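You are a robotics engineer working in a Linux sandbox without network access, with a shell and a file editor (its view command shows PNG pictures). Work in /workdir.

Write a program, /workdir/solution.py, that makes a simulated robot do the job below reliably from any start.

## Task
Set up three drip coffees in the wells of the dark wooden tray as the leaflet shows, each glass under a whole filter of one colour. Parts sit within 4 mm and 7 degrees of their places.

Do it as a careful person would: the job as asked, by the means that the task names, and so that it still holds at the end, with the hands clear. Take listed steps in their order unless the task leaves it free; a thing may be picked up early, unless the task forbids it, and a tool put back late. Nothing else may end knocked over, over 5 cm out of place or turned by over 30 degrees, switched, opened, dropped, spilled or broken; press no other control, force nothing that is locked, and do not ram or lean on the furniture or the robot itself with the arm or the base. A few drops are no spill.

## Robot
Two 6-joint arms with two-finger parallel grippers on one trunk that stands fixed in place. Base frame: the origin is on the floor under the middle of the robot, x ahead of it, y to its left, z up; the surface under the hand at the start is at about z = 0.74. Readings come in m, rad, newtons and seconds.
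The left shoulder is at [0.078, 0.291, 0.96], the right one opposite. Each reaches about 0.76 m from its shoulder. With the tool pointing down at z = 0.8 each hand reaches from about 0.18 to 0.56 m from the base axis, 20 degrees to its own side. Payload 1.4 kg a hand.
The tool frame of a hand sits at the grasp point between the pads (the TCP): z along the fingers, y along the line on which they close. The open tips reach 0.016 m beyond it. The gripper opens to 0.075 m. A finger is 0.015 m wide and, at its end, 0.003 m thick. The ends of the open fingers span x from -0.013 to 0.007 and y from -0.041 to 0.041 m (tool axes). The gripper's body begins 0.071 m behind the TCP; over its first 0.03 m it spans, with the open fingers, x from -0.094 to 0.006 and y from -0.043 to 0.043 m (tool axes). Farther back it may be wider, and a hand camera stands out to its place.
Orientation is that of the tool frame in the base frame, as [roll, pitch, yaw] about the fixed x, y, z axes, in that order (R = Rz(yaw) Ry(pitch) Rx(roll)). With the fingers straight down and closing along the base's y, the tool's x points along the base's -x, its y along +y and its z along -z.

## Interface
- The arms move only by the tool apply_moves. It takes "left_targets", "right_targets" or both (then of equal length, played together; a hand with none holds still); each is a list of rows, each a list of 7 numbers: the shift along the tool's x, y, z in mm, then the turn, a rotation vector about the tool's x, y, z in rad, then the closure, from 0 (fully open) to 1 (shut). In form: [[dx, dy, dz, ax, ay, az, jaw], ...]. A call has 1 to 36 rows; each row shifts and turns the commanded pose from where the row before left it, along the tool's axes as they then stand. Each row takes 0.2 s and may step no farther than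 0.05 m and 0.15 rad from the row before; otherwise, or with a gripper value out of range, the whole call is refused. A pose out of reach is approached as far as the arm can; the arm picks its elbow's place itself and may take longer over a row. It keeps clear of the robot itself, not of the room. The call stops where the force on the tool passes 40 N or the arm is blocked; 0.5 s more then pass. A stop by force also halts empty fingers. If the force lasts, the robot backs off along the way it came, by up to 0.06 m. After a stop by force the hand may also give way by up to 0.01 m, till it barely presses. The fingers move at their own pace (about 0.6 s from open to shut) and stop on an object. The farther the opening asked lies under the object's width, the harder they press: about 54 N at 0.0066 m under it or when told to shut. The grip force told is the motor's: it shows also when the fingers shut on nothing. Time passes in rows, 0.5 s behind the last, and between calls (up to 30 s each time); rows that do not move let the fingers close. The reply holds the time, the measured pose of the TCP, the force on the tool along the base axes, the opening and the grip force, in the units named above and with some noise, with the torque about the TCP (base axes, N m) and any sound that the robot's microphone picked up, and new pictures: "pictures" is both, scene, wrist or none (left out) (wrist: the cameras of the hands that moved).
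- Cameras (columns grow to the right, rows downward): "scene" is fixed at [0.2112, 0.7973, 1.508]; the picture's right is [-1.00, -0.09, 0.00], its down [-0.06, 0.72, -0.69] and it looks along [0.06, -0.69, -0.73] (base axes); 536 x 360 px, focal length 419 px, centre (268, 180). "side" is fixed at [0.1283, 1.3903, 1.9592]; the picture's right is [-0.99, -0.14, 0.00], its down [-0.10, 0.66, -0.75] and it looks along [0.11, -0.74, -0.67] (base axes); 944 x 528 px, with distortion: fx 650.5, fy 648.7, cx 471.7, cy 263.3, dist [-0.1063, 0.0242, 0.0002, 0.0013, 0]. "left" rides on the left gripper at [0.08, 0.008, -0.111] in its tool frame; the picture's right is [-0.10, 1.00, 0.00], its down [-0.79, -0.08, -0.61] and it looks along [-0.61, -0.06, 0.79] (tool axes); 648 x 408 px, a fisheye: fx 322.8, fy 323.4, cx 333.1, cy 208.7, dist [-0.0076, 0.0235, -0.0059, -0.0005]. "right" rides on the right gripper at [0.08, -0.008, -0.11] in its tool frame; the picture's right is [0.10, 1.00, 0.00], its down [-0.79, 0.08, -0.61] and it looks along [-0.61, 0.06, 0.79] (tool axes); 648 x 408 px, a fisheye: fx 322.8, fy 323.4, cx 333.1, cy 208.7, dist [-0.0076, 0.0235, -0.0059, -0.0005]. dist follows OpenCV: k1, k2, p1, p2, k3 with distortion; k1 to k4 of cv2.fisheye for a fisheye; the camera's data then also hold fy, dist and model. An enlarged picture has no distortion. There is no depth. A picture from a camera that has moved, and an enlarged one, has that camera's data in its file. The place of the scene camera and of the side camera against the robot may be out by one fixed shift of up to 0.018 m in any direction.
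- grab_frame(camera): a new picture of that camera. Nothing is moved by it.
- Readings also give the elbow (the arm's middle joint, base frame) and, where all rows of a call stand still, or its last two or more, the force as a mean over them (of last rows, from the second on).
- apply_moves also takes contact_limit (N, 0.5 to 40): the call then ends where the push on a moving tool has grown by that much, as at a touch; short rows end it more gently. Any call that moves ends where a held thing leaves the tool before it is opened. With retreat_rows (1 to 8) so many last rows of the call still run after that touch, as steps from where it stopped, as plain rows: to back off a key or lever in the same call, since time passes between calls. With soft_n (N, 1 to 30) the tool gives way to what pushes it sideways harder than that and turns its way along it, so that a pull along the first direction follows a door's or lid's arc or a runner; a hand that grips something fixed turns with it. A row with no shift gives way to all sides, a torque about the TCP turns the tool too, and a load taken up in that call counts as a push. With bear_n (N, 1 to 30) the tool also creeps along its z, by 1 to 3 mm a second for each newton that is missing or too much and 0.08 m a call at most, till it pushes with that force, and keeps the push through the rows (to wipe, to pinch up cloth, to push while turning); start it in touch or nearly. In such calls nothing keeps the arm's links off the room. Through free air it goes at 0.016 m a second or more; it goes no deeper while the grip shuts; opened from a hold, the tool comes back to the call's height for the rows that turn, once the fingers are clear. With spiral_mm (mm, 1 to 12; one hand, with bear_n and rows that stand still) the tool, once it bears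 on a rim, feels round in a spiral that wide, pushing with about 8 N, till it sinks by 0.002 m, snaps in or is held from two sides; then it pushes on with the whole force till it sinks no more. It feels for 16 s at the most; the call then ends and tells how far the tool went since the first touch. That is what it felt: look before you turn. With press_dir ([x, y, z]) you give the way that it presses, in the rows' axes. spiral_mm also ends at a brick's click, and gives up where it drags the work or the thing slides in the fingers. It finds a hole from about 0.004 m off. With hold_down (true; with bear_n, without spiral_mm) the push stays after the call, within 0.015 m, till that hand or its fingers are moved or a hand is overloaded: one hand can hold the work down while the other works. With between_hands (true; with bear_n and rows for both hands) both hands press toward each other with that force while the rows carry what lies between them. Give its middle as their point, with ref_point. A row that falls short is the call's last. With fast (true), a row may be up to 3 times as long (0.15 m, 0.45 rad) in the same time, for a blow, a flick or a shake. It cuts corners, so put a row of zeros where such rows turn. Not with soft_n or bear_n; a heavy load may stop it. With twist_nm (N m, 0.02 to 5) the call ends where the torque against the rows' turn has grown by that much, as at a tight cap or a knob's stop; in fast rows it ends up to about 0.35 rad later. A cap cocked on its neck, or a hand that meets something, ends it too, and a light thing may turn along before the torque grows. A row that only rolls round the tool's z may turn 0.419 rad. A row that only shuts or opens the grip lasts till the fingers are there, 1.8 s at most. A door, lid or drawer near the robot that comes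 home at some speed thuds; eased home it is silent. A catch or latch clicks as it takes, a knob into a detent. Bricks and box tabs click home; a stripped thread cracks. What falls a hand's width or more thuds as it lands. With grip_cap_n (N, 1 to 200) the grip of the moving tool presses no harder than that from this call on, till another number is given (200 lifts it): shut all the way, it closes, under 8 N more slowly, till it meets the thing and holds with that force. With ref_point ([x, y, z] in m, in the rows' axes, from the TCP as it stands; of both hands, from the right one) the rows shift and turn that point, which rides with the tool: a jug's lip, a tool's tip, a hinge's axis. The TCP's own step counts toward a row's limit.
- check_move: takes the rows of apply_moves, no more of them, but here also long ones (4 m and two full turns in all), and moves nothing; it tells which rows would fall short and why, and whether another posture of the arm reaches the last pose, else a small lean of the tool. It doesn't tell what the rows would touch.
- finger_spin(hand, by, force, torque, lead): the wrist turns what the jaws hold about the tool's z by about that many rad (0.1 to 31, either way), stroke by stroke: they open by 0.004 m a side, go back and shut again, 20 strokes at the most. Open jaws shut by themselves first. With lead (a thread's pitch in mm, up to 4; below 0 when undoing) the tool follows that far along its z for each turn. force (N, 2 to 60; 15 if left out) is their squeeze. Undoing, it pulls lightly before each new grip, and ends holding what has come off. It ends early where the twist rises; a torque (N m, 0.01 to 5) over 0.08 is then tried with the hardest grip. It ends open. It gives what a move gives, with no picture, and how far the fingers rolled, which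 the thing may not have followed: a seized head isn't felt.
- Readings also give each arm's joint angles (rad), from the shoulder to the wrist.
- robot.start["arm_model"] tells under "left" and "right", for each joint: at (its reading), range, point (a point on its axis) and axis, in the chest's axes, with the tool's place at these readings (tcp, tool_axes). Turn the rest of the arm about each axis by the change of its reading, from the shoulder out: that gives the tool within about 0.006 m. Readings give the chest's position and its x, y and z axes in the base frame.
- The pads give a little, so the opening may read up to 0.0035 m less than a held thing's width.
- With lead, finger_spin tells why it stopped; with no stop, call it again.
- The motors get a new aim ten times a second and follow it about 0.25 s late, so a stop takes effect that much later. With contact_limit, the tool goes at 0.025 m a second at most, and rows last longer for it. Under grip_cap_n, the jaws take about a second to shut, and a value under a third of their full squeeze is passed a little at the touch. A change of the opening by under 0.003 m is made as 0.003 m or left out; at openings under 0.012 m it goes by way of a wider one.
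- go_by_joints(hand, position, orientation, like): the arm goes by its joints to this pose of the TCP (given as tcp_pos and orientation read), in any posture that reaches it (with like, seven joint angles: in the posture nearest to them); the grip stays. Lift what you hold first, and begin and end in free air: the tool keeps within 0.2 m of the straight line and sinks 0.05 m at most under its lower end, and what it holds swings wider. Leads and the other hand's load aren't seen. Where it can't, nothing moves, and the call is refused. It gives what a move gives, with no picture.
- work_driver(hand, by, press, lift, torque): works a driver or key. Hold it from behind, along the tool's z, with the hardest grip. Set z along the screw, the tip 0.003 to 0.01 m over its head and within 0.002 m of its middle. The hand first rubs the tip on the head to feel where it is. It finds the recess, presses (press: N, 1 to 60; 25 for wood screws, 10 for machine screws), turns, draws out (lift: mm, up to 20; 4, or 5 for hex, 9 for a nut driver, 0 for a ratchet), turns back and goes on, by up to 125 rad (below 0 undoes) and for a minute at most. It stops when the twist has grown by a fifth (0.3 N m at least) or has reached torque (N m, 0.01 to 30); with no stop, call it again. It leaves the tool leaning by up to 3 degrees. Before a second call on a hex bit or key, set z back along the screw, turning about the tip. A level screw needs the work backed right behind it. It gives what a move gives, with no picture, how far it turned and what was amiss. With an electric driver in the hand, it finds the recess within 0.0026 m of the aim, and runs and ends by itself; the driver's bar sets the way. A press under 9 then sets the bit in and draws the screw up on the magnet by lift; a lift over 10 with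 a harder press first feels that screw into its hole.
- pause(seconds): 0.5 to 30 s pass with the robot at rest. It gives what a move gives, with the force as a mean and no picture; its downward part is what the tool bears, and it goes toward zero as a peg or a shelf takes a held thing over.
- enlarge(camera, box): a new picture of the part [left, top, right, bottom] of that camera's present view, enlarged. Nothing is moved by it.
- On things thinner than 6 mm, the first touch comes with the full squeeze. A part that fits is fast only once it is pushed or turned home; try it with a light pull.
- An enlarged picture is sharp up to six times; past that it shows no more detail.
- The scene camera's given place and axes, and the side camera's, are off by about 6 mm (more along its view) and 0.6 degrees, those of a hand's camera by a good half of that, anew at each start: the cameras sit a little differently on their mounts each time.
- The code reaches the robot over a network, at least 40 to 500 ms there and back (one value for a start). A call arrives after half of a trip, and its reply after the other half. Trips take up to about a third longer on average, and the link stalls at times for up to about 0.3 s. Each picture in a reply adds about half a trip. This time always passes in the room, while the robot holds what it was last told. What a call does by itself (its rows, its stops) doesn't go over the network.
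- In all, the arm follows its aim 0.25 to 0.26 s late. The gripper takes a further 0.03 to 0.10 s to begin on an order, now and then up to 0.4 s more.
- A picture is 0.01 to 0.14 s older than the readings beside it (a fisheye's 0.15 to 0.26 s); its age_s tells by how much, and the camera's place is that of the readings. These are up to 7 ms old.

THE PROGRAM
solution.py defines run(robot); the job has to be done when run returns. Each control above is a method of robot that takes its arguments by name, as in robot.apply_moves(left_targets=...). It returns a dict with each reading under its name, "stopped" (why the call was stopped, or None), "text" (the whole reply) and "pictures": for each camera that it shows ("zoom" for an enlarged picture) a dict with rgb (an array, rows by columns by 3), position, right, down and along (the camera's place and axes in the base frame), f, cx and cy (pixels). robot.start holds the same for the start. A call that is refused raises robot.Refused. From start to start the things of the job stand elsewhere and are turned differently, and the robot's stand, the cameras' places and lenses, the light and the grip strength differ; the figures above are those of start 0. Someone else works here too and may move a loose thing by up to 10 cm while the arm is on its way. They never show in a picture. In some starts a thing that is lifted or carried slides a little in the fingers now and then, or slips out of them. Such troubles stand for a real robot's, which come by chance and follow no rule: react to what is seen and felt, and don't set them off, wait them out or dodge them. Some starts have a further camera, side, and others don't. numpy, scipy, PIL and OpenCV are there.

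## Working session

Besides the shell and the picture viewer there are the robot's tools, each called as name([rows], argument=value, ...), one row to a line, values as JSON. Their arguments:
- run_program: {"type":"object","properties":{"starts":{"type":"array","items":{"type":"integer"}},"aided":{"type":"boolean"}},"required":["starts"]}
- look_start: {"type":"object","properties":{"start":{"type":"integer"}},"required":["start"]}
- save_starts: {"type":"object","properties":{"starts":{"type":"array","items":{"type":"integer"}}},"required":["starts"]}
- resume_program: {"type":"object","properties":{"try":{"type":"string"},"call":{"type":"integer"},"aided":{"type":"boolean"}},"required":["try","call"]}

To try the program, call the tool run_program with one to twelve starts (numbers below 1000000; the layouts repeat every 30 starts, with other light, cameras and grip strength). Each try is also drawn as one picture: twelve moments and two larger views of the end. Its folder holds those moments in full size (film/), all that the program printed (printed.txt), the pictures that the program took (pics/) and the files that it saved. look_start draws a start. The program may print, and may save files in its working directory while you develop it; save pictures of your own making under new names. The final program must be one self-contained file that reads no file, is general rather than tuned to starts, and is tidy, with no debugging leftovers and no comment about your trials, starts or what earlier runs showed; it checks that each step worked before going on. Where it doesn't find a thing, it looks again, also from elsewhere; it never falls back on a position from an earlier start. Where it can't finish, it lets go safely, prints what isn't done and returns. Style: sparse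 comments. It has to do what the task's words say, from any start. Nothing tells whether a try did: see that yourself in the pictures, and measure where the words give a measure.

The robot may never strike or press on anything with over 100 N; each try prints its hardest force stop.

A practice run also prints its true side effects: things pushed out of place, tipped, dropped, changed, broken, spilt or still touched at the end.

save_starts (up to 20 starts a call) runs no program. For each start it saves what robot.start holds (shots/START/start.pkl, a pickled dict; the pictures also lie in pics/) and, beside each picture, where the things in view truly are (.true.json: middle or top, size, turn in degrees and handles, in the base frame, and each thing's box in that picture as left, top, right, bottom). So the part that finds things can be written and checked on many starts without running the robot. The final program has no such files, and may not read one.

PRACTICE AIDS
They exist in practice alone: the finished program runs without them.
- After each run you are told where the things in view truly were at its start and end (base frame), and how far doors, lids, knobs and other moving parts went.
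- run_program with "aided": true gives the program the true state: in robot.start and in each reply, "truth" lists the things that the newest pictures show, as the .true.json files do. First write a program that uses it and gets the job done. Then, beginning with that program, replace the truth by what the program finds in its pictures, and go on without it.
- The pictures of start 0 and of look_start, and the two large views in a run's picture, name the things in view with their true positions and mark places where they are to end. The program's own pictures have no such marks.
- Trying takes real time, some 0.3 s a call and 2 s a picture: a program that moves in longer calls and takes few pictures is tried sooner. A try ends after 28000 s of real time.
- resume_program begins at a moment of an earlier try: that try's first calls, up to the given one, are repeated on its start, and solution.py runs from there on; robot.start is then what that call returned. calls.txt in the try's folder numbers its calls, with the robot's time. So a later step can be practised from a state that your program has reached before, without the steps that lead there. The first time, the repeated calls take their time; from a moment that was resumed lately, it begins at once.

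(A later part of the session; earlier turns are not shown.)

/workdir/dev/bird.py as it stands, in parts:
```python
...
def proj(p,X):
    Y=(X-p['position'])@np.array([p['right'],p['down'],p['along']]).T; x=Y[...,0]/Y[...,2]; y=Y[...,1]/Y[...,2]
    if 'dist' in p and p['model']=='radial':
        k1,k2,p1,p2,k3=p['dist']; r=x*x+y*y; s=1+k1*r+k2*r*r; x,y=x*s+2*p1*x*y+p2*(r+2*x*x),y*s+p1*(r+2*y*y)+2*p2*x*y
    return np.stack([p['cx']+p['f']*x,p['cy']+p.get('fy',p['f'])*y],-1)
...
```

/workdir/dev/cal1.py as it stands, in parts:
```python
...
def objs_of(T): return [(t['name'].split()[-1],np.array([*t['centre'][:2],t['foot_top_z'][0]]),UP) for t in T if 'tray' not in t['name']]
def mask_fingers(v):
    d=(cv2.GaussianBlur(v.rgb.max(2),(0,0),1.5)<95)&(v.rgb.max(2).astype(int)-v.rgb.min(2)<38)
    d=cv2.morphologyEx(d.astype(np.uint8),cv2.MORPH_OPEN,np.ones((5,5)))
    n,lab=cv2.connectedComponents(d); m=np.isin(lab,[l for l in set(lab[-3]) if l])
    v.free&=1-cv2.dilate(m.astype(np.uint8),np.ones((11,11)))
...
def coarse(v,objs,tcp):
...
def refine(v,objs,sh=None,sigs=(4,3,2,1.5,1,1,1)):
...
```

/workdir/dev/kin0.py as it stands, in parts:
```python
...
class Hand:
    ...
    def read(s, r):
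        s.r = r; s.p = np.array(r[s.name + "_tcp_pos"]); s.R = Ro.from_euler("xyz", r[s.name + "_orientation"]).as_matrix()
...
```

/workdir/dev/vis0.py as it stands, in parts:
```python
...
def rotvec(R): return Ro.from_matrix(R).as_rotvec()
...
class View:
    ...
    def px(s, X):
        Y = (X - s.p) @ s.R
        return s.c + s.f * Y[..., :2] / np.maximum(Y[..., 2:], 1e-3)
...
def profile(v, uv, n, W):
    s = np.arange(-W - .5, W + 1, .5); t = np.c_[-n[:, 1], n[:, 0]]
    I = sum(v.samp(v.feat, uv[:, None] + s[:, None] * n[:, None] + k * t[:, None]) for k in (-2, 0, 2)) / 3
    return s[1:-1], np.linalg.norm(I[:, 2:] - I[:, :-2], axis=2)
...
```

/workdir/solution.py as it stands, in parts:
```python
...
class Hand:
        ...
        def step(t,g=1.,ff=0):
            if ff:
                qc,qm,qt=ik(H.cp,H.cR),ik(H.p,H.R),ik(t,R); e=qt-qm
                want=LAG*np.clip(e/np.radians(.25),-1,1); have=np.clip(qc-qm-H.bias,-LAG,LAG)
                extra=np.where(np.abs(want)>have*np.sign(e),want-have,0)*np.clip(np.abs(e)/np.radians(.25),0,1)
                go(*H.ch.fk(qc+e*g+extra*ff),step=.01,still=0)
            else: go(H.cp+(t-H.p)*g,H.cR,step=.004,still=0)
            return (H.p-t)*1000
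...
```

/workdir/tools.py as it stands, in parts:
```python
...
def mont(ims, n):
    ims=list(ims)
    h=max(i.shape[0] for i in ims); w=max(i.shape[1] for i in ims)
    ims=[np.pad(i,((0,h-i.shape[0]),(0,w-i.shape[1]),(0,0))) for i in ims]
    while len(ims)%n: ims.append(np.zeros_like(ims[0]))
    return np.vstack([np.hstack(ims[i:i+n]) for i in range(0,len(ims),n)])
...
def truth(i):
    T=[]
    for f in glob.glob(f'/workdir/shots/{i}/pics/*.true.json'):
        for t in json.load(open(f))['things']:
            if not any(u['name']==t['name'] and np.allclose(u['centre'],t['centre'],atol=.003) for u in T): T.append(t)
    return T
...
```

View /workdir/v/b.png

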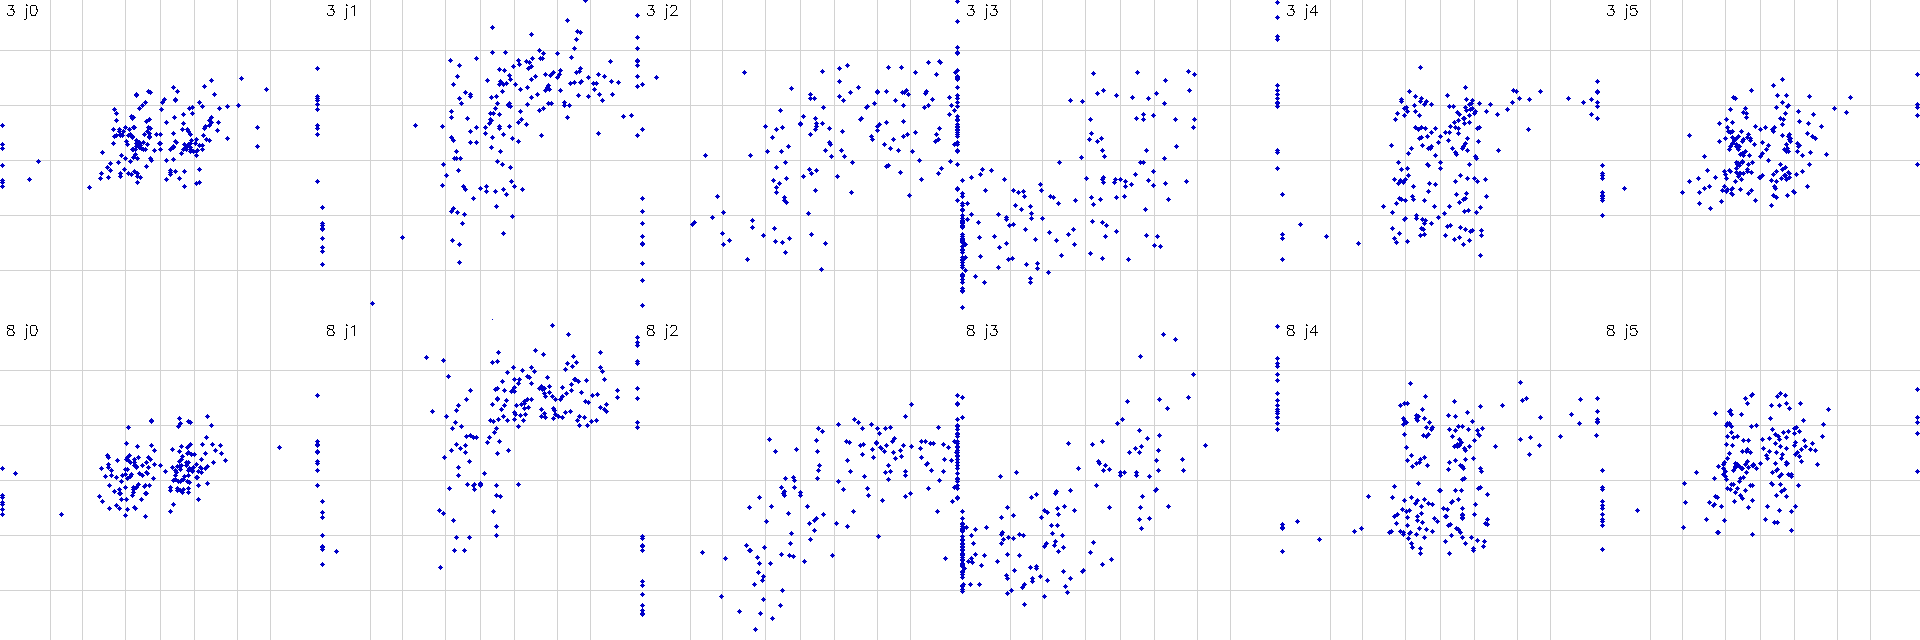

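```bash
cd /workdir && cat > dev/ba0.py <<'EOF'
import sys; sys.path.insert(0,'dev'); sys.path.insert(0,'.')
from cal1 import *
out=[]
for st in (0,2,7,12):
    D=pickle.load(open(f'runs/008_start{st}/cal.pkl','rb')); objs=objs_of(D['truth'])
    for i,d in enumerate(D['views']):
        if d['tag']=='finger' and d['op']<.07: continue
        v=View(d['pic']); mask_fingers(v)
        if not coarse(v,objs,d['p']): continue
        q,n,C,off=refine(v,objs)
        out.append(dict(st=st,i=i,tag=d['tag'],q=q,n=n,p=v.p,R=v.R,f=v.f))
pickle.dump(out,open('dev/ba0.pkl','wb'))
for tag in ('finger','wide','mid','test'):
    L=[o for o in out if o['tag']==tag]; print(tag,len(L),L[0]['f'] if L else 0,sum(o['q']>.5 and o['n']>=3 for o in L))
EOF
time python3 dev/ba0.py; python3 -c "
from tools import *
for a,b in ((3,33),(5,35)):
    for i in (a,b): print(i,[t['centre'] for t in truth(i) if t['name'] in('gold filter lid','coffee tray')])"
```

```text
finger 4 551.5 4
wide 95 301.9 90
mid 93 551.5 72
test 19 151.1 15
3 [[0.523, -0.03, 0.749], [0.793, -0.374, 0.754]]
33 [[0.523, -0.031, 0.749], [0.793, -0.374, 0.754]]
5 [[0.541, 0.14, 0.749], [0.572, -0.283, 0.754]]
35 [[0.541, 0.14, 0.749], [0.572, -0.283, 0.754]]
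real	4m52.439s
user	4m21.808s
sys	0m29.334s
```

```bash
cd /workdir && cat > dev/ba1.py <<'EOF'
import sys; sys.path.insert(0,'dev'); sys.path.insert(0,'.')
from cal1 import *
import copy
B=pickle.load(open('dev/ba0.pkl','rb')); B=[b for b in B if b['q']>.5 and b['n']>=3 and b['tag']!='test']
Ds={st:pickle.load(open(f'runs/008_start{st}/cal.pkl','rb')) for st in (0,2,7,12)}
# stacked mean normal profiles per ring, split by angle around the ring
import collections
acc=collections.defaultdict(list)
big=collections.defaultdict(list)
for b in B:
    D=Ds[b['st']]; v=View(D['views'][b['i']]['pic']); v.p,v.R=b['p'],b['R']
    for t in D['truth']:
        k=t['name'].split()[-1]; c=np.array(t['centre']); u=v.px(c); dist=(c-v.p)@v.R[:,2]
        if k=='tray':
            if b['tag']=='mid' and (u>120).all() and (u<520).all(): big[k].append((v.f/dist,b,t))
            continue
        if dist>.05 and (u>90).all() and u[0]<560 and u[1]<300: big[k].append((v.f/dist,b,t))
ims=[]
for k in ('plate','chamber','glass','press','lid','tray'):
    for s,b,t in sorted(big[k],key=lambda x:-x[0])[:3]:
        D=Ds[b['st']]; v=View(D['views'][b['i']]['pic']); v.p,v.R=b['p'],b['R']; c=np.array(t['centre']); u=v.px(c); h=s*.055
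        M=np.array([[300/h,0,300-u[0]*300/h],[0,300/h,300-u[1]*300/h]]); im=cv2.warpAffine(v.rgb[:,:,::-1].copy(),M,(600,600),flags=cv2.INTER_CUBIC)
        ims.append(im); print(k,round(s))
cv2.imwrite('v/b.png',mont(ims[:9],3)); cv2.imwrite('v/c.png',mont(ims[9:],3))
EOF
python3 dev/ba1.py
```

```text
plate 2858
plate 2643
plate 2445
chamber 3136
chamber 2797
chamber 2702
glass 2509
glass 2342
glass 2057
press 2943
press 2502
press 2193
lid 2376
lid 2344
lid 2229
tray 1921
tray 1857
tray 1756
```

View /workdir/v/b.png

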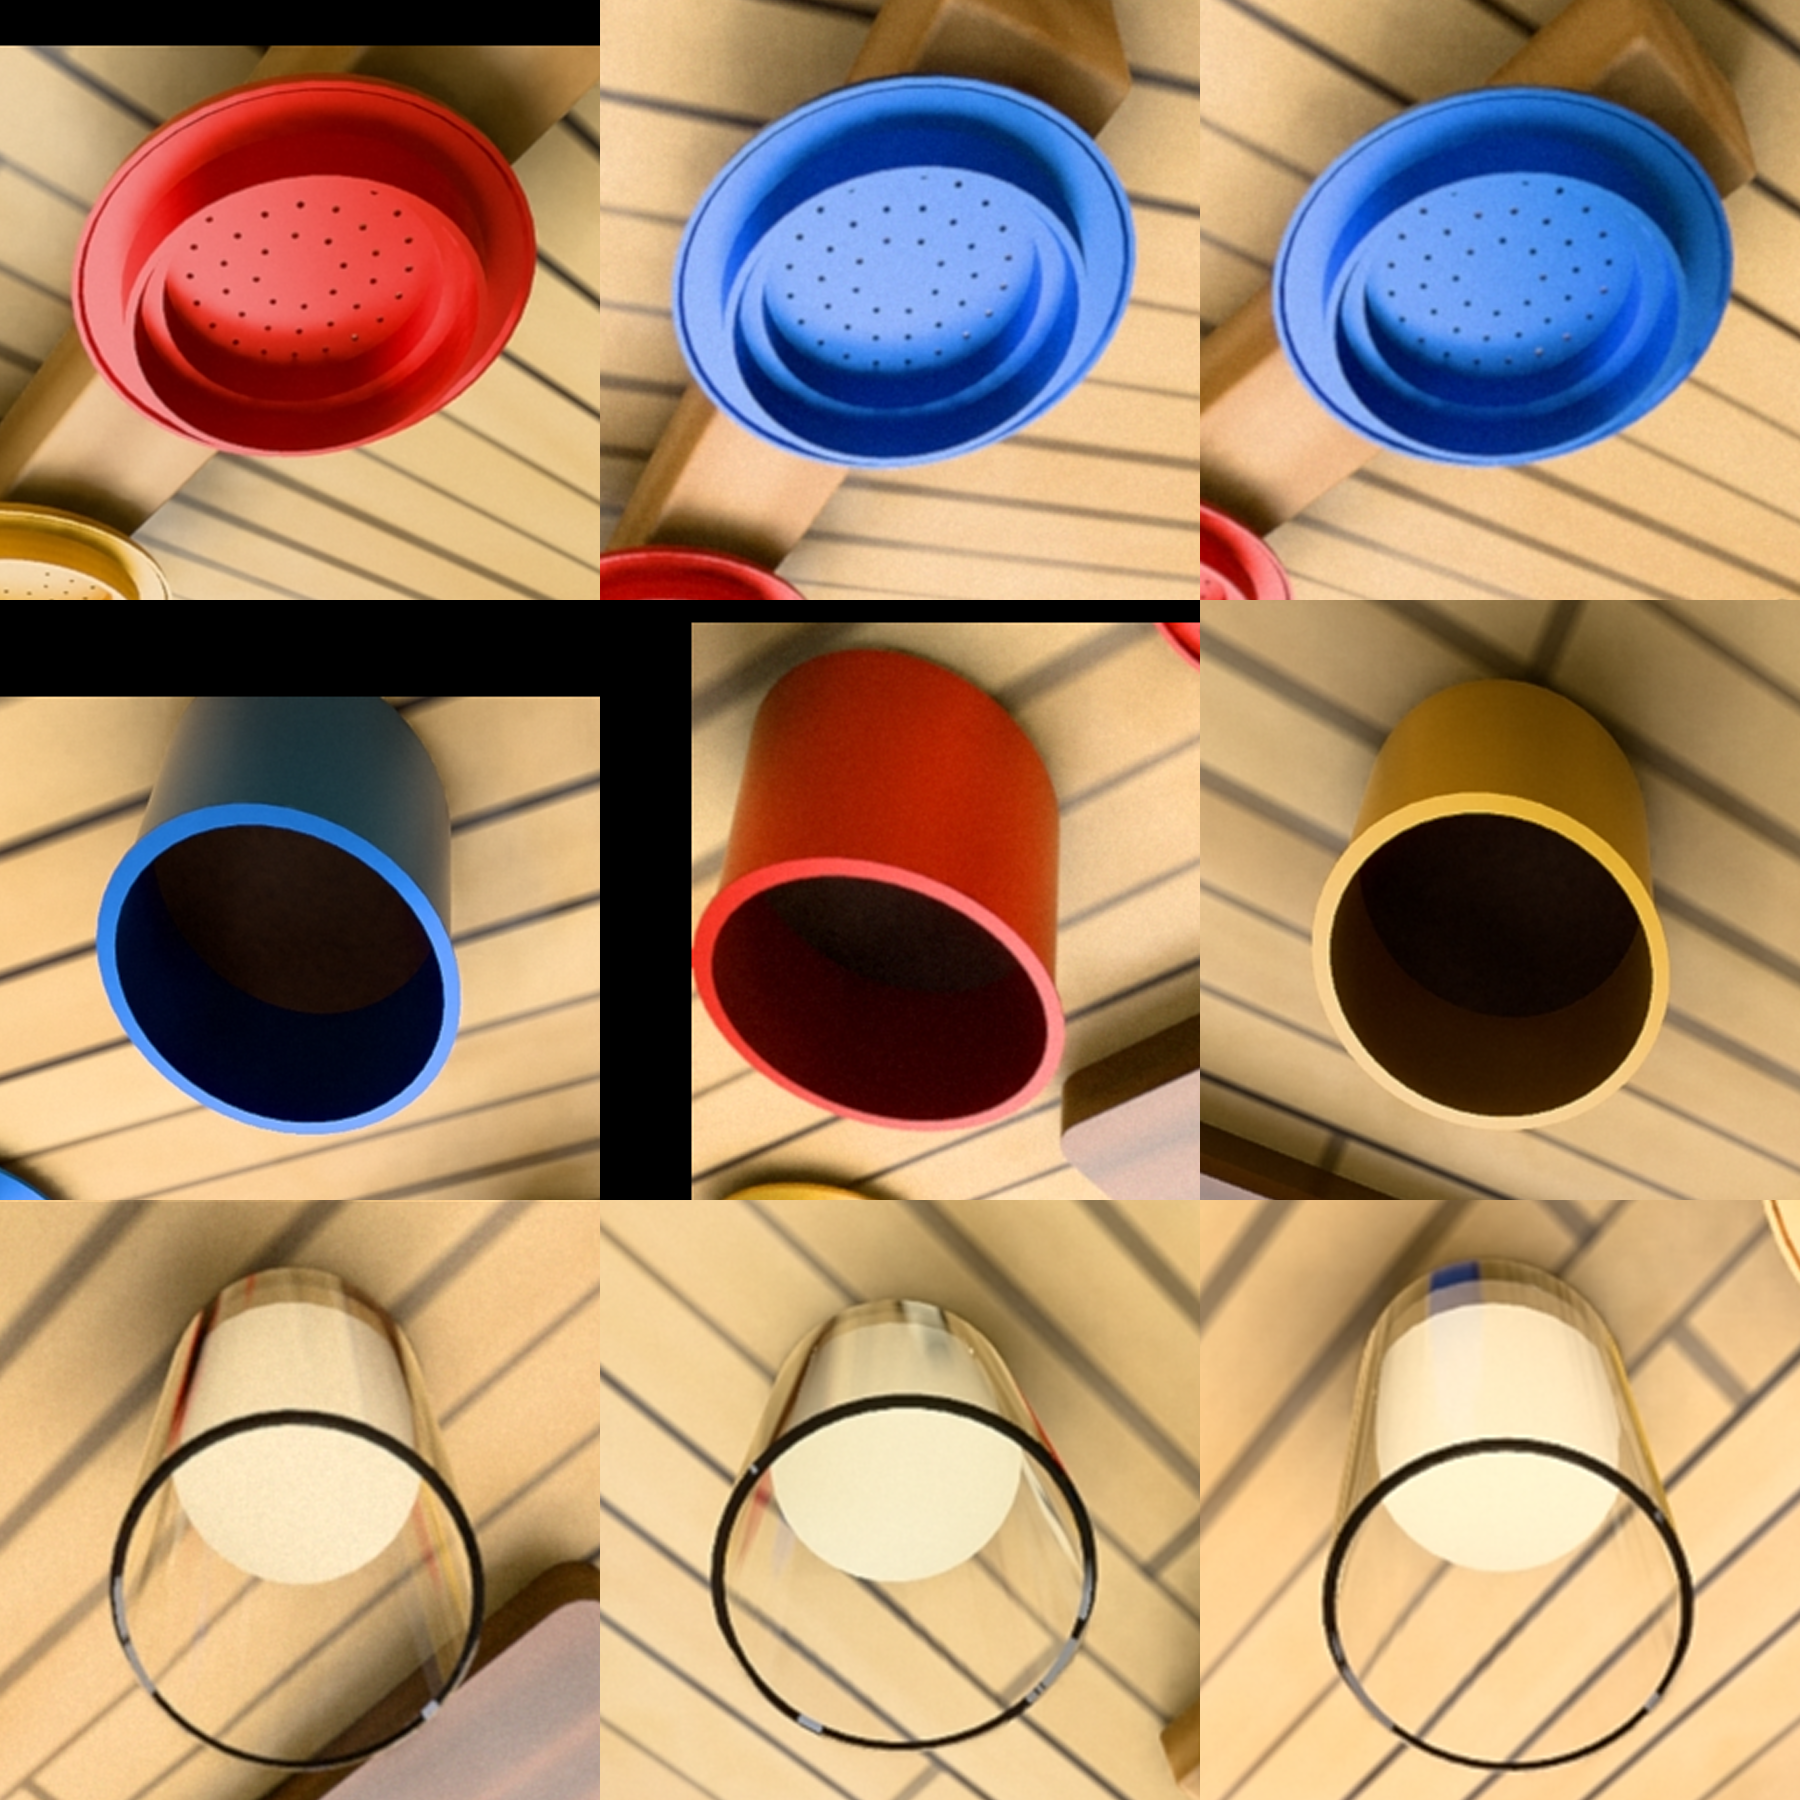

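```bash
cd /workdir && cat > dev/fin0.py <<'EOF'
import sys; sys.path.insert(0,'dev'); sys.path.insert(0,'.')
from vis0 import *; from tools import *
F=[]
for st in (0,2,7,12):
    D=pickle.load(open(f'runs/008_start{st}/cal.pkl','rb'))
    for d in D['views']:
        if d['tag']=='finger': F.append((st,d))
pickle.dump(F,open('dev/fing.pkl','wb'))
A=np.full((900,700,3),255,np.uint8); Bm=np.full((900,1200,3),255,np.uint8)
for z in range(-70,21,10):
    for im in (A,Bm): cv2.line(im,(0,200-z*10),(1200,200-z*10),(220,)*3); cv2.putText(im,str(z),(0,200-z*10),0,.4,(0,0,0))
for y in range(-10,60,10): cv2.line(A,(150+y*10,0),(150+y*10,900),(220,)*3); cv2.putText(A,str(y),(150+y*10,10),0,.4,(0,0,0))
for x in range(-100,20,10): cv2.line(Bm,(1050+x*10,0),(1050+x*10,900),(220,)*3); cv2.putText(Bm,str(x),(1050+x*10,10),0,.4,(0,0,0))
for st,d in F:
    v=View(d['pic']); C=d['R'].T@(v.p-d['p'])*1000; R=d['R'].T@v.R
    if d['op']>.07: print(st,d['hand'],C.round(1),np.degrees(rotvec(R)).round(2))
    if st not in (0,2) or d['op']<.03: continue
    m=cv2.morphologyEx((cv2.GaussianBlur(v.rgb.max(2),(0,0),1)<110).astype(np.uint8),cv2.MORPH_OPEN,np.ones((3,3)))
    n,lab=cv2.connectedComponents(m); m=np.isin(lab,[l for l in set(lab[-3]) if l]).astype(np.uint8)
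    col={(0,'left'):(255,0,0),(0,'right'):(0,0,255),(2,'left'):(0,160,0),(2,'right'):(200,0,200)}[st,d['hand']]
    for c in cv2.findContours(m,cv2.RETR_EXTERNAL,cv2.CHAIN_APPROX_NONE)[0]:
        uv=c[:,0].astype(float); uv=uv[(uv>3).all(1)&(uv<644).all(1)]; r=np.c_[(uv-v.c)/v.f,np.ones(len(uv))]@R.T
        P=C+r*((6.5-C[0])/r[:,:1])
        for p in P: cv2.circle(A,(int(150+(abs(p[1])-d['op']*500)*10),int(200-p[2]*10)),0,col)
        P=C+r*((np.sign(P[:,1:2])*d['op']*500-C[1])/r[:,1:2])
        for p in P[np.abs(P).max(1)<200]: cv2.circle(Bm,(int(1050+p[0]*10),int(200-p[2]*10)),0,col)
cv2.imwrite('v/b.png',np.hstack([A,Bm]))
EOF
python3 dev/fin0.py
```

```text
0 left [  80.7    8.6 -111.3] [-28.36 -31.38  91.71]
0 right [  79.7   -7.6 -110. ] [-30.59 -27.75  81.06]
2 left [  80.6    7.  -111.2] [-28.35 -31.31  91.86]
2 right [  80.6   -8.3 -111.5] [-30.48 -27.7   81.1 ]
7 left [  81.8    7.7 -110.8] [-28.58 -31.47  91.69]
7 right [  80.8   -7.8 -111.6] [-30.65 -27.72  81.11]
12 left [  79.5    7.9 -110.8] [-28.52 -31.33  91.71]
12 right [  80.2   -8.1 -110.8] [-30.58 -27.69  81.08]
```

View /workdir/v/b.png

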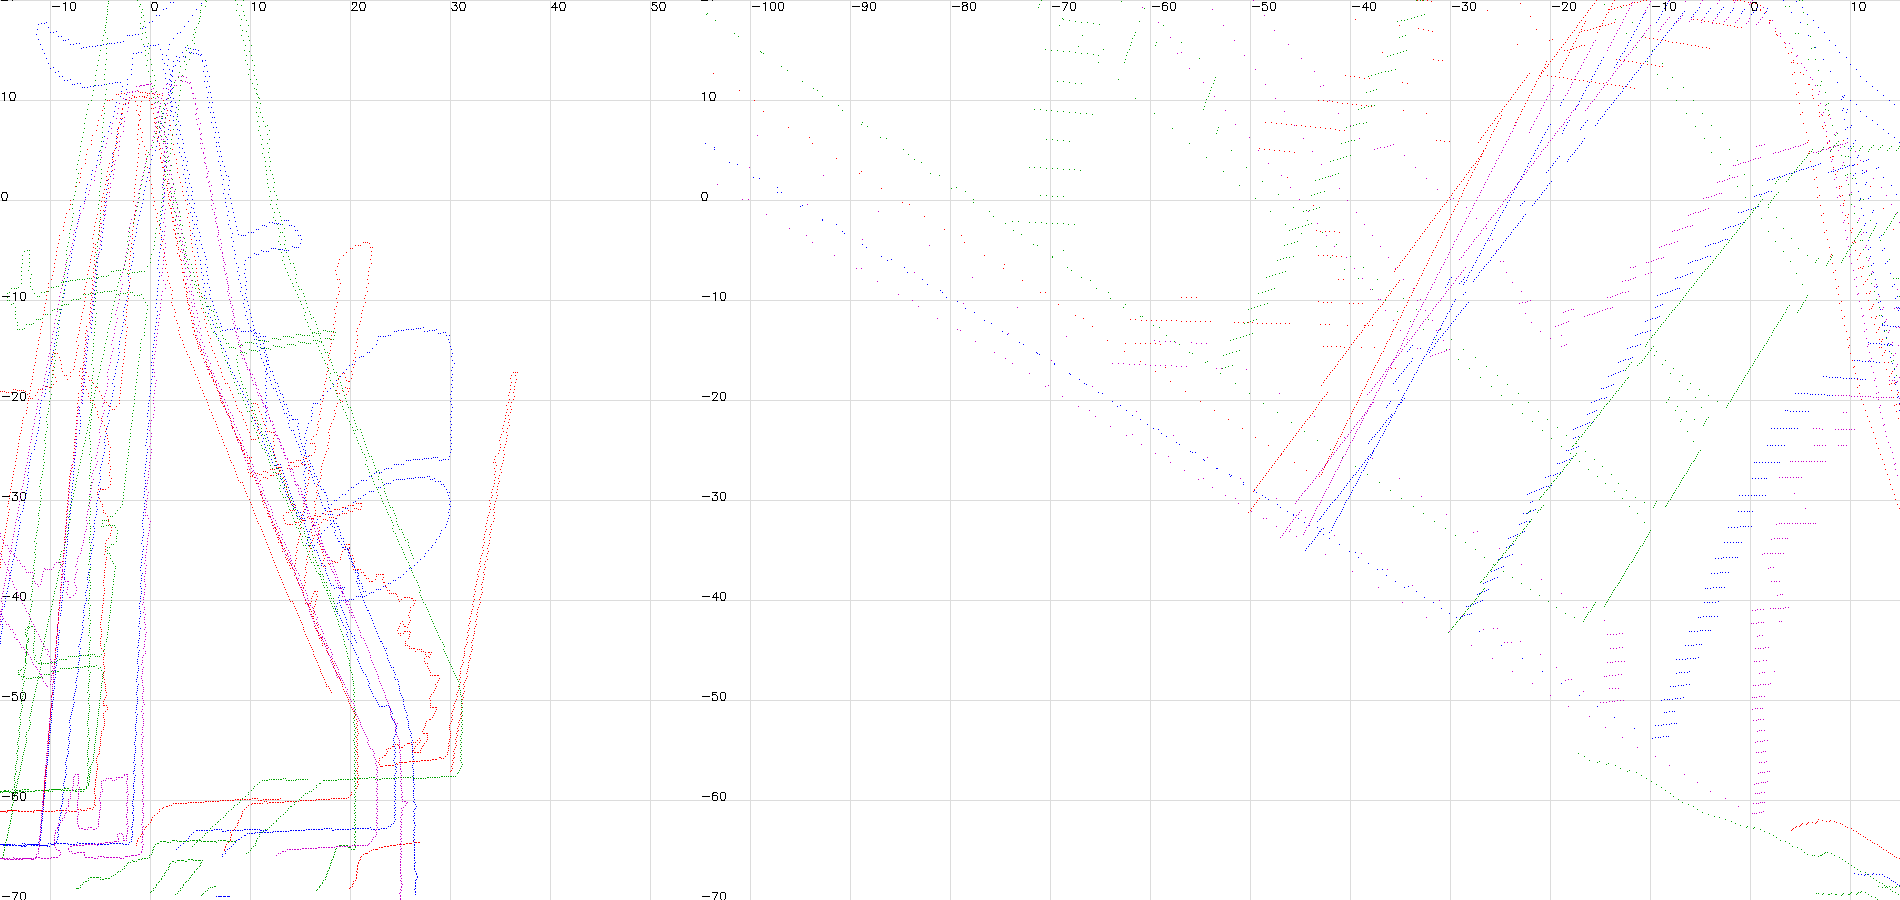

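```bash
mkdir -p /workdir/src && cd /workdir && cat > src/a_head.py <<'EOF'
"""Sets up three drip coffees: glasses into the tray's wells, then plates, chambers, presses and lids."""
from dataclasses import dataclass

import cv2
import numpy as np
from scipy.linalg import block_diag
from scipy.spatial.transform import Rotation

MM = 0.001
UP = np.array([0.0, 0.0, 1.0])
TABLE = 0.74
KINDS = ("glass", "plate", "chamber", "press", "lid")
COLOURS = ("red", "gold", "blue")  # as in the leaflet, from the robot's left to its right


def unit(v):
    v = np.asarray(v, float)
    return v / np.maximum(np.linalg.norm(v, axis=-1, keepdims=True), 1e-12)


def rot(v):
    return Rotation.from_rotvec(v).as_matrix()


def rotvec(R):
    return Rotation.from_matrix(R).as_rotvec()


def skew(v):
    return np.cross(np.eye(3), v)


def spread(*sigmas):
    return np.diag(np.square(np.hstack(sigmas)))


def flat(v):
    return np.linalg.norm(np.asarray(v)[..., :2], axis=-1)


def lean(axis):
    return np.arctan2(flat(axis), axis[2])


def tool_rot(heading, tilt):
    """Fingers down and leaning toward the heading; they close along a level line."""
    c, s, ct, st = np.broadcast_arrays(np.cos(heading), np.sin(heading), np.cos(tilt), np.sin(tilt))
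    rows = [[-ct * c, -s, st * c], [-ct * s, c, st * s], [-st, 0 * s, -ct]]
    return np.stack([np.stack(row, -1) for row in rows], -2)


@dataclass
class Pose:
    p: np.ndarray
    R: np.ndarray

    def __matmul__(self, other):
        return Pose(self.p + self.R @ other.p, self.R @ other.R)

    def __sub__(self, other):
        return np.r_[self.p - other.p, rotvec(self.R @ other.R.T)]

    def inv(self):
        return Pose(-self.R.T @ self.p, self.R.T)

    def moved(self, step):
        return Pose(self.p + step[:3], rot(step[3:]) @ self.R)

    def raised(self, height):
        return Pose(self.p + UP * height, self.R)

    def out(self, points):
        return self.p + points @ self.R.T

    def into(self, points):
        return (points - self.p) @ self.R


def upright(p, yaw=0.0):
    return Pose(np.array(p, float), rot(UP * yaw))
EOF
cat > src/b_shapes.py <<'EOF'


# ---------------------------------------------------------------- shapes

def ring(radius, z, count):
    a = np.linspace(0, 2 * np.pi, count, endpoint=False)
    return np.c_[radius * np.cos(a), radius * np.sin(a), z + 0 * a], np.c_[-np.sin(a), np.cos(a), 0 * a]


def line(a, b, step=2.5 * MM):
    count = int(np.linalg.norm(b - a) / step) + 1
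    return a + np.outer((np.arange(count) + 0.5) / count, b - a), np.tile(unit(b - a), (count, 1))


def join(pieces):
    return tuple(np.vstack(column) for column in zip(*pieces))


def behind_turned(profile, points, eye):
    """Which points a body of revolution hides from the eye."""
    length = np.linalg.norm(eye - points, axis=1, keepdims=True)
    ray = (eye - points) / length
    r0, z0 = profile[:-1].T
    dr, dz = np.diff(profile, axis=0).T
    dz = np.where(np.abs(dz) < 1e-5, 1e-5, dz)
    at, rate = r0 + dr / dz * (points[:, 2:] - z0), dr / dz * ray[:, 2:]
    a = (ray[:, :2] ** 2).sum(1, keepdims=True) - rate ** 2
    b = (points[:, :2] * ray[:, :2]).sum(1, keepdims=True) - at * rate
    disc = b * b - a * ((points[:, :2] ** 2).sum(1, keepdims=True) - at ** 2)
    hit = False
    for sign in (1, -1):
        t = (sign * np.sqrt(np.maximum(disc, 0)) - b) / a
        u = (points[:, 2:] + t * ray[:, 2:] - z0) / dz
        hit = hit | ((disc > 0) & (t > 0.25 * MM) & (t < length) & (u >= 0) & (u <= 1)).any(1)
    return hit


class Round:
    """A turned part, in mm as (radius, height): its section, and the edges that show in a picture."""

    def __init__(self, body, rings, sides=(), hull=None):
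        self.body, self.hull = np.array(body) * MM, np.array(hull or body) * MM
        self.rings, self.sides = np.array(rings) * MM, np.array(sides) * MM
        self.radius, self.height = self.hull.max(0)

    def edges(self, eye):
        pieces = [ring(r, z, max(16, int(r * 2400))) for r, z in self.rings]
        for r0, z0, r1, z1 in self.sides:
            cosine = (r0 + (r1 - r0) / (z1 - z0) * (eye[2] - z0)) / max(flat(eye), 1e-6)
            for sign in (1, -1) if abs(cosine) < 0.95 else ():
                a = np.arctan2(eye[1], eye[0]) + sign * np.arccos(cosine)
                out = np.array([np.cos(a), np.sin(a), 0])
                pieces.append(line(out * r0 + UP * z0, out * r1 + UP * z1))
        points, along = join(pieces)
        shown = ~behind_turned(self.body, points, eye)
        return points[shown], along[shown]

    def hides(self, points, eye):
        return behind_turned(self.hull, points, eye)


class Tray:
    half = np.array([180, 55]) * MM
    height, floor, pitch, well, corner = np.array([18, 11, 115, 29, 10]) * MM
    radius = 0.19

    def edges(self, eye):
        circle, along = ring(1.0, 0.0, 64)
        top = UP * self.height
        pieces = [(circle * self.well + top + [k * self.pitch, 0, 0], along) for k in (-1, 0, 1)]
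        (a, b), c = self.half, self.corner
        for sign in (1, -1):
            pieces.append(line(top + [c - a, sign * b, 0], top + [a - c, sign * b, 0], 5 * MM))
            pieces.append(line(top + [sign * a, c - b, 0], top + [sign * a, b - c, 0]))
        return join(pieces)

    def hides(self, points, eye):
        at = points + (eye - points) * ((self.height - points[:, 2:]) / (eye[2] - points[:, 2:]))
        in_well = np.hypot((at[:, 0] + self.pitch / 2) % self.pitch - self.pitch / 2, at[:, 1]) < self.well
        return (points[:, 2] < self.height) & (np.abs(at[:, :2]) < self.half).all(1) & ~in_well


class Fingers:
    """Both fingers in the tool frame: outer edges as (thickness, z), far edges as (x, z)."""
    front = 6.5 * MM
    outer = np.array([(2.7, 15.5), (7.5, -13), (23, -52)]) * MM
    far = np.array([(-3, 16), (-12, 13), (-46, -33)]) * MM

    def __init__(self, opening):
        self.gap = opening / 2

    def edges(self, eye):
        pieces = []
        for side in (1, -1):
            paths = [[(self.front, side * (self.gap + t), z) for t, z in self.outer]]
            paths.append([(self.front, side * (self.gap + t), self.outer[0, 1] + 0.5 * MM) for t in (0.8 * MM, 2 * MM)])
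            if self.gap - side * eye[1] > 5 * MM:
                paths.append([(x, side * self.gap, z) for x, z in self.far])
            pieces += [line(a, b, 0.8 * MM) for path in map(np.array, paths) for a, b in zip(path, path[1:])]
        return join(pieces)


SHAPES = {
    "glass": Round(body=[(0, 9), (23.5, 9), (24.5, 20), (0, 20)], hull=[(0, 0), (26, 0), (31, 78), (0, 78)],
                   rings=[(31, 78), (29, 78), (24.5, 20), (23.5, 9), (26, 0)], sides=[(26.5, 6, 30.8, 75)]),
    "plate": Round(body=[(0, 0), (25.5, 0), (25.5, 6), (41, 6), (41, 9), (39.8, 9), (39.8, 7.5), (31, 7.5), (31, 16),
                         (29.3, 16), (29.3, 7.5), (24, 7.5), (24, 1.5), (0, 1.5)],
                   rings=[(41, 9), (41, 6), (31, 16), (29.3, 16)]),
    "chamber": Round(body=[(0, 0), (26.5, 0), (27.7, 2.5), (27.7, 53.5), (29.3, 53.5), (29.3, 56), (26.3, 56),
                           (26.3, 15), (0, 15)],
                     rings=[(26.3, 56), (29.3, 56), (27.7, 2.5), (26.3, 15)], sides=[(27.72, 5, 27.72, 52)]),
    "press": Round(body=[(0, 0), (24.5, 0), (24.5, 3.5), (23.3, 3.5), (23.3, 1.5), (2.5, 1.5), (2.5, 19), (5.5, 21),
                         (5.5, 32.3), (0, 32.3)],
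                   rings=[(24.5, 3.5), (24.5, 0), (5.5, 32.3)], sides=[(5.52, 22, 5.52, 31), (2.52, 5, 2.52, 18)]),
    "lid": Round(body=[(0, 0), (25, 0), (25, 6), (31, 6), (31, 7.2), (5, 11.5), (5, 15), (7, 17), (7, 27.5), (0, 27.5)],
                 rings=[(31, 7.2), (31, 6), (7, 27.5), (7, 17)], sides=[(7.02, 18, 7.02, 26)]),
    "tray": Tray(),
}
EOF
cat > src/c_vision.py <<'EOF'


# ---------------------------------------------------------------- pictures

TONES = np.array([[0.2, 0.2, 0.2], [1.2, -1.2, 0.0], [0.0, -1.0, 1.0]], np.float32)


def sample(image, uv):
    uv = uv.astype(np.float32)
    return cv2.remap(image, uv[..., 0], uv[..., 1], cv2.INTER_LINEAR, borderMode=cv2.BORDER_REPLICATE)


def camera_of(picture):
    u, _, v = np.linalg.svd(np.array([picture["right"], picture["down"], picture["along"]]).T)
    return Pose(np.array(picture["position"], float), u @ v)


@dataclass
class Fit:
    """A pose that matches the picture; `grasp` @ (true - pose) is noise of unit size."""
    pose: Pose
    grasp: np.ndarray
    quality: float
    share: float


class View:
    """An undistorted picture, its camera, and what stands in the way as (shape, pose)."""

    def __init__(self, picture, camera, blockers=()):
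        self.camera, self.blockers = camera, list(blockers)
        self.f, self.centre = picture["f"], np.array([picture["cx"], picture["cy"]]) - 0.5
        self.rgb = cv2.GaussianBlur(picture["rgb"].astype(np.float32), (0, 0), 0.8)
        self.size = np.array(self.rgb.shape[1::-1])
        self.tones = self.rgb @ TONES.T
        self.light = cv2.GaussianBlur(self.rgb.mean(2), (0, 0), 2) + 20

    def pixels(self, points):
        q = self.camera.into(points)
        return self.centre + self.f * q[..., :2] / np.maximum(q[..., 2:], 1e-3)

    def framed(self, points, margin=5):
        uv = self.pixels(points)
        return (uv > margin).all(-1) & (uv < self.size - 1 - margin).all(-1)

    def shows(self, points):
        shown = self.framed(points)
        for shape, pose in self.blockers:
            if shown.any():
                shown[shown] = ~shape.hides(pose.into(points[shown]), pose.into(self.camera.p))
        return shown

    def outline(self, shape, pose):
        """The edge points in view, their normals, how they move with the pose, and their share of all."""
        local, along = shape.edges(pose.into(self.camera.p))
        points = pose.out(local)
        shown = self.shows(points)
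        points, along = points[shown], along[shown] @ pose.R.T
        uv = self.pixels(points)
        normal = unit(self.pixels(points + along * 1e-4) - uv)[:, ::-1] * [1, -1]
        q = self.camera.into(points)
        shift = (np.c_[normal, -(normal * q[:, :2]).sum(1) / q[:, 2]] * self.f / q[:, 2:]) @ self.camera.R.T
        return uv, normal, np.c_[shift, np.cross(points - pose.p, shift)], shown.mean()

    def steps(self, uv, normal, reach):
        """Place and strength of the colour steps along each normal, on a half-pixel grid."""
        s = np.arange(-reach - 1, reach + 1.25, 0.5)
        at = uv[:, None] + s[:, None] * normal[:, None]
        side = normal[:, None, ::-1] * [1.5, -1.5]
        tones = sum(sample(self.tones, at + k * side) for k in (-1, 0, 1)) / 3
        slope = np.linalg.norm(tones[:, 2:] - tones[:, :-2], axis=2)
        a, b, c = slope[:, :-2], slope[:, 1:-1], slope[:, 2:]
        peak = (b >= a) & (b > c)
        contrast = (b / sample(self.light, at[:, 2:-2])) ** 2
        place = s[2:-2] + peak * 0.25 * (a - c) / np.minimum(a - 2 * b + c, -1e-6)
        return place, peak * contrast / (contrast + 0.035 ** 2)

    def nearest_steps(self, uv, normal, sigma):
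        place, strength = self.steps(uv, normal, np.ceil(2.5 * sigma))
        weight = strength * np.exp(-0.5 * (place / sigma) ** 2)
        best = np.arange(len(uv)), weight.argmax(1)
        return place[best], weight[best]

    def search(self, uv, normal, motion, prior, off):
        """The change of pose, within the prior, that lays most of the outline on colour steps."""
        rng = np.random.default_rng(len(uv))
        reach = int(np.clip(3 * np.sqrt(((motion @ prior) * motion).sum(1).max()), 6, 45))
        strength = self.steps(uv, normal, reach)[1].astype(np.float32)
        stiff = np.linalg.inv(prior)
        tries = np.vstack([np.zeros(6), rng.normal(size=(2000, 6)) @ np.linalg.cholesky(prior).T * 1.3 - off])
        for sigma in np.geomspace(max(reach / 6, 1.5), 0.7, 6):
            near = np.minimum(cv2.GaussianBlur(strength, (0, 1), 2 * sigma) * 5 * sigma, 1.0)
            near = np.pad(near - 0.6 * cv2.blur(near, (int(16 * sigma) | 1, 1)), ((0, 0), (1, 1)))
            cell = np.clip(2 * (tries @ motion.T + reach) + 1.5, 0, near.shape[1] - 1).astype(int)
            strain = (((tries + off) @ stiff) * (tries + off)).sum(1)
            best = tries[np.argsort(0.004 * strain - near[np.arange(len(uv)), cell].mean(1))[:24]]
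            scatter = np.linalg.cholesky(np.linalg.inv(motion.T @ motion * 4 / (len(uv) * sigma ** 2) + 4 * stiff))
            tries = np.vstack([best, np.repeat(best, 40, 0) + rng.normal(size=(960, 6)) @ scatter.T])
        return best[0]

    def fit(self, shape, guess, prior):
        pose = guess
        for sigma in (None, None, 1.2, 1.0, 1.0):
            uv, normal, motion, share = self.outline(shape, pose)
            if len(uv) < 20:
                return None
            if sigma is None:
                pose = pose.moved(self.search(uv, normal, motion, prior, pose - guess))
                continue
            gap, weight = self.nearest_steps(uv, normal, sigma)
            info, stiff = motion.T @ (motion * weight[:, None]), np.linalg.inv(prior)
            loose = 0.05 * stiff
            pose = pose.moved(np.linalg.solve(info + loose, motion.T @ (weight * gap) - loose @ (pose - guess)))
        values, vectors = np.linalg.eigh(info)
        return Fit(pose, (vectors * np.sqrt(np.maximum(values, 0))).T, weight.mean(), share)
EOF
cat > dev/lib.py <<'EOF'
import sys,glob
sys.path.insert(0,'/workdir')
from tools import *
for _f in sorted(glob.glob('/workdir/src/*.py')): exec(compile(open(_f).read(),_f,'exec'))
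np.set_printoptions(precision=2,suppress=True,linewidth=170)
def draw(v,objs,k=1,im=None,col=(0,255,0)):
    if im is None: im=cv2.resize(v.rgb[:,:,::-1].astype(np.uint8),None,fx=k,fy=k,interpolation=cv2.INTER_CUBIC)
    for s,p in objs:
        for u in v.outline(s,p)[0]: cv2.circle(im,tuple(map(int,(u+.5)*k*16-8)),12,col,-1,cv2.LINE_AA,4)
    return im
EOF
cat > dev/fin1.py <<'EOF'
from lib import *
F=pickle.load(open('dev/fing.pkl','rb')); G=[F[i:i+3] for i in range(0,len(F),3)]
cams=[]
for g in G:
    vs=[View(d['pic'],Pose(d['p'],d['R']).inv()@camera_of(d['pic'])) for _,d in g]
    f=vs[0].fit(Fingers(g[0][1]['op']),upright([0,0,0]),spread([.004]*3,[.007]*3))
    cams.append([vs,f.pose,[d['op'] for _,d in g]])
def getp(): return np.r_[Fingers.front,Fingers.outer.ravel(),Fingers.far.ravel()]
def setp(x): Fingers.front=x[0]; Fingers.outer=x[1:7].reshape(3,2); Fingers.far=x[7:].reshape(-1,2)
x0=getp(); sp=np.r_[.0002,[.003,.0001,.003,.005,.003,.001],[.003,.0005,.005,.005,.005,.001]]; NP=len(x0)
for sig in (5,4,3,3,2,2,1.5,1.2,1,1,1,1):
    N=NP+6*len(cams); H=np.zeros((N,N)); g=np.zeros(N); x=getp(); H[:NP,:NP]=np.diag(1/sp**2); g[:NP]=(x0-x)/sp**2; Q=[]
    for k,(vs,pose,ops) in enumerate(cams):
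        sl=slice(NP+6*k,NP+6*k+6); lever=np.eye(6); lever[:3,3:]=-skew(vs[0].camera.p); P=lever.T@np.linalg.inv(spread([.004]*3,[.007]*3))@lever; H[sl,sl]+=P; g[sl]-=P@(pose-upright([0,0,0]))
        for v,op in zip(vs,ops):
            sh=Fingers(op); loc,_=sh.edges(pose.into(v.camera.p)); shown=v.shows(pose.out(loc)); uv,n,M,_=v.outline(sh,pose); d,w=v.nearest_steps(uv,n,sig)
            J=np.zeros((len(uv),N)); J[:,sl]=M
            for j in range(NP):
                e=np.zeros(NP); e[j]=1e-8; setp(x+e); l2=sh.edges(pose.into(v.camera.p))[0]
                if len(l2)==len(loc): J[:,j]=(((l2-loc)[shown]@pose.R.T)*M[:,:3]).sum(1)/1e-8
            setp(x); H+=J.T@(J*w[:,None])/sig**2/4; g+=J.T@(w*d)/sig**2/4; Q.append(w.mean())
    s=np.linalg.solve(H,g); setp(x+s[:NP])
    for k,c in enumerate(cams): c[1]=c[1].moved(s[NP+6*k:NP+6*k+6])
print(getp()*1000,np.array(Q))
for vs,pose,ops in cams: print((pose.inv()@vs[0].camera-vs[0].camera)*[1e3,1e3,1e3,57,57,57])
cv2.imwrite('v/b.png',mont([draw(v,[(Fingers(op),c[1])],2)[600:,:] for c in (cams[0],cams[3]) for v,op in list(zip(c[0],c[2]))[:2]],1)[:,200:1200].reshape(2,-1,1000,3).transpose(1,0,2,3).reshape(-1,2000,3))
EOF
cd /workdir && PYTHONPATH=dev python3 dev/fin1.py
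```

```text
Traceback (most recent call last):
  File "/workdir/dev/fin1.py", line 1, in <module>
    from lib import *
  File "/workdir/dev/lib.py", line 3, in <module>
    from tools import *
  File "/workdir/tools.py", line 1, in <module>
    import pickle, json, glob, numpy as np, cv2
ModuleNotFoundError: No module named 'cv2'
```

View /workdir/v/b.png

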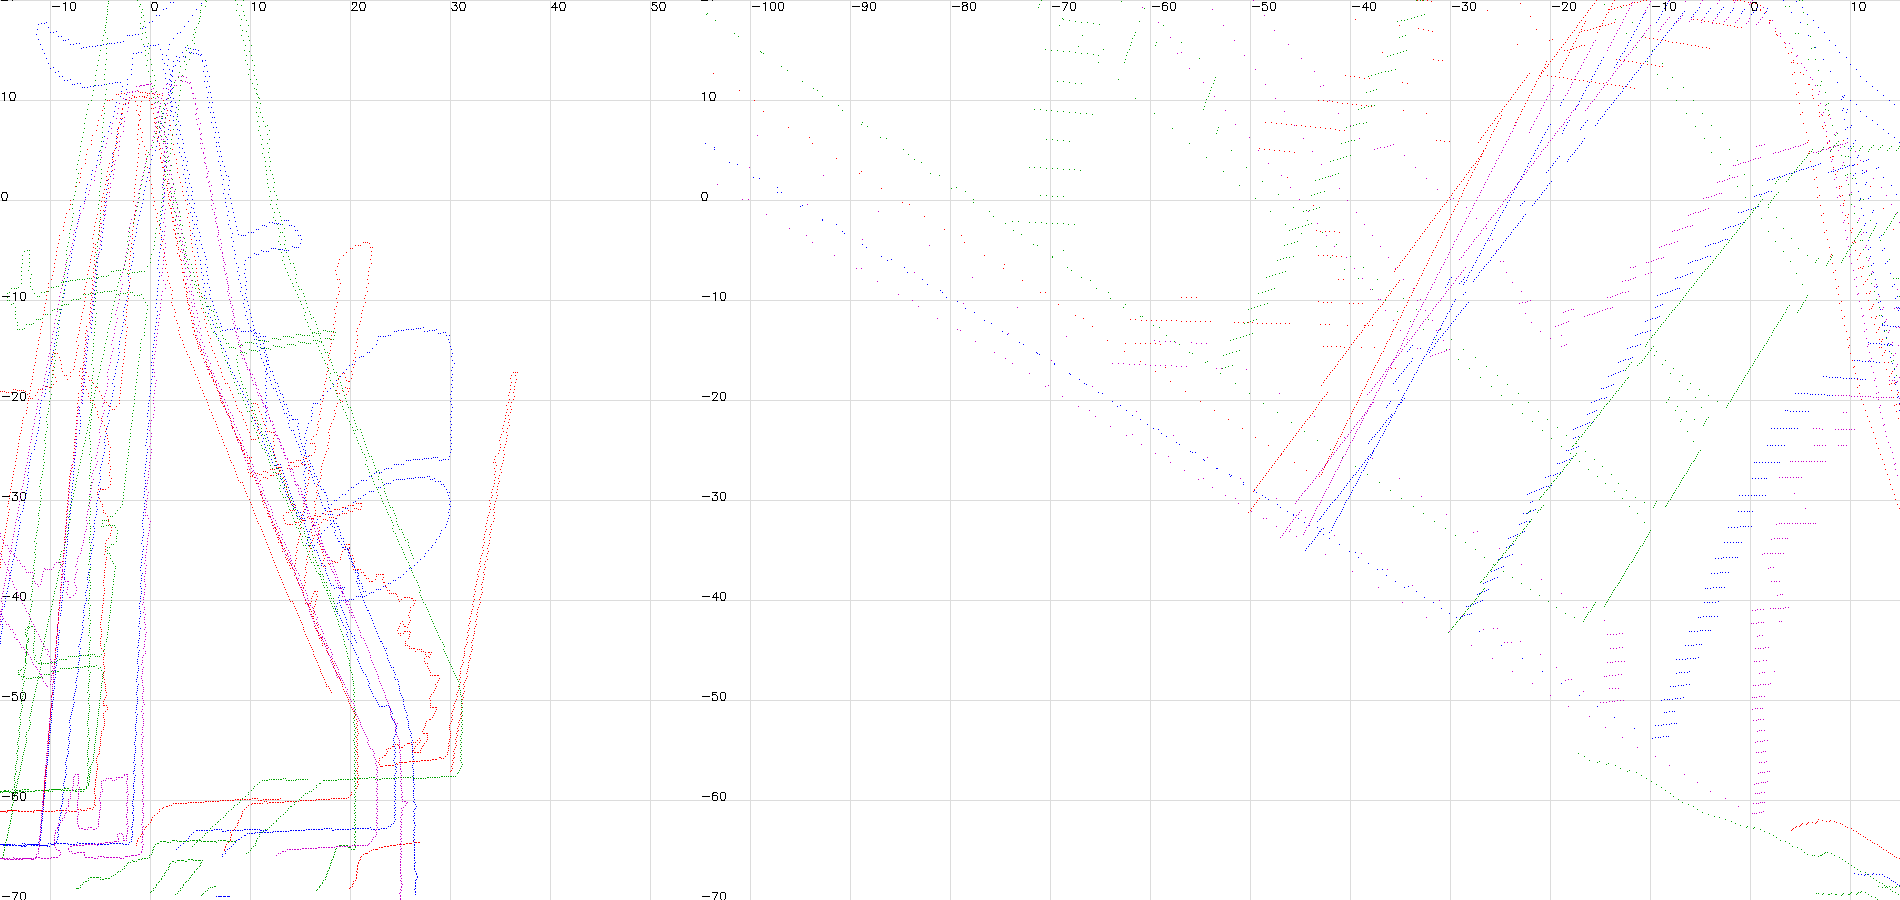

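```bash
cd /workdir && python3 dev/fin1.py
```

```text
[  6.49   2.84  15.51   7.58 -11.14  24.57 -51.93  -4.14  16.03 -15.93   3.33 -38.62 -33.19] [0.84 0.78 0.82 0.77 0.7  0.81 0.82 0.81 0.82 0.77 0.76 0.81 0.87 0.77 0.79 0.78 0.75 0.79 0.85 0.78 0.77 0.8  0.75 0.79]
[-2.09 -1.55  2.35  0.28  0.37 -0.03]
[ 6.58 -0.73 -6.47 -0.24  0.22 -0.17]
[-2.11  3.92 -2.31 -0.18 -0.06 -0.22]
[ 0.78  0.93  2.28 -0.14  0.05 -0.33]
[-3.8  -1.11 -2.42 -0.08  0.33  0.18]
[ 1.42 -1.81 -0.72  0.24  0.07 -0.08]
[1.97 0.48 2.64 0.01 0.27 0.16]
[ 0.62  0.97 -3.36 -0.13  0.12  0.02]
```

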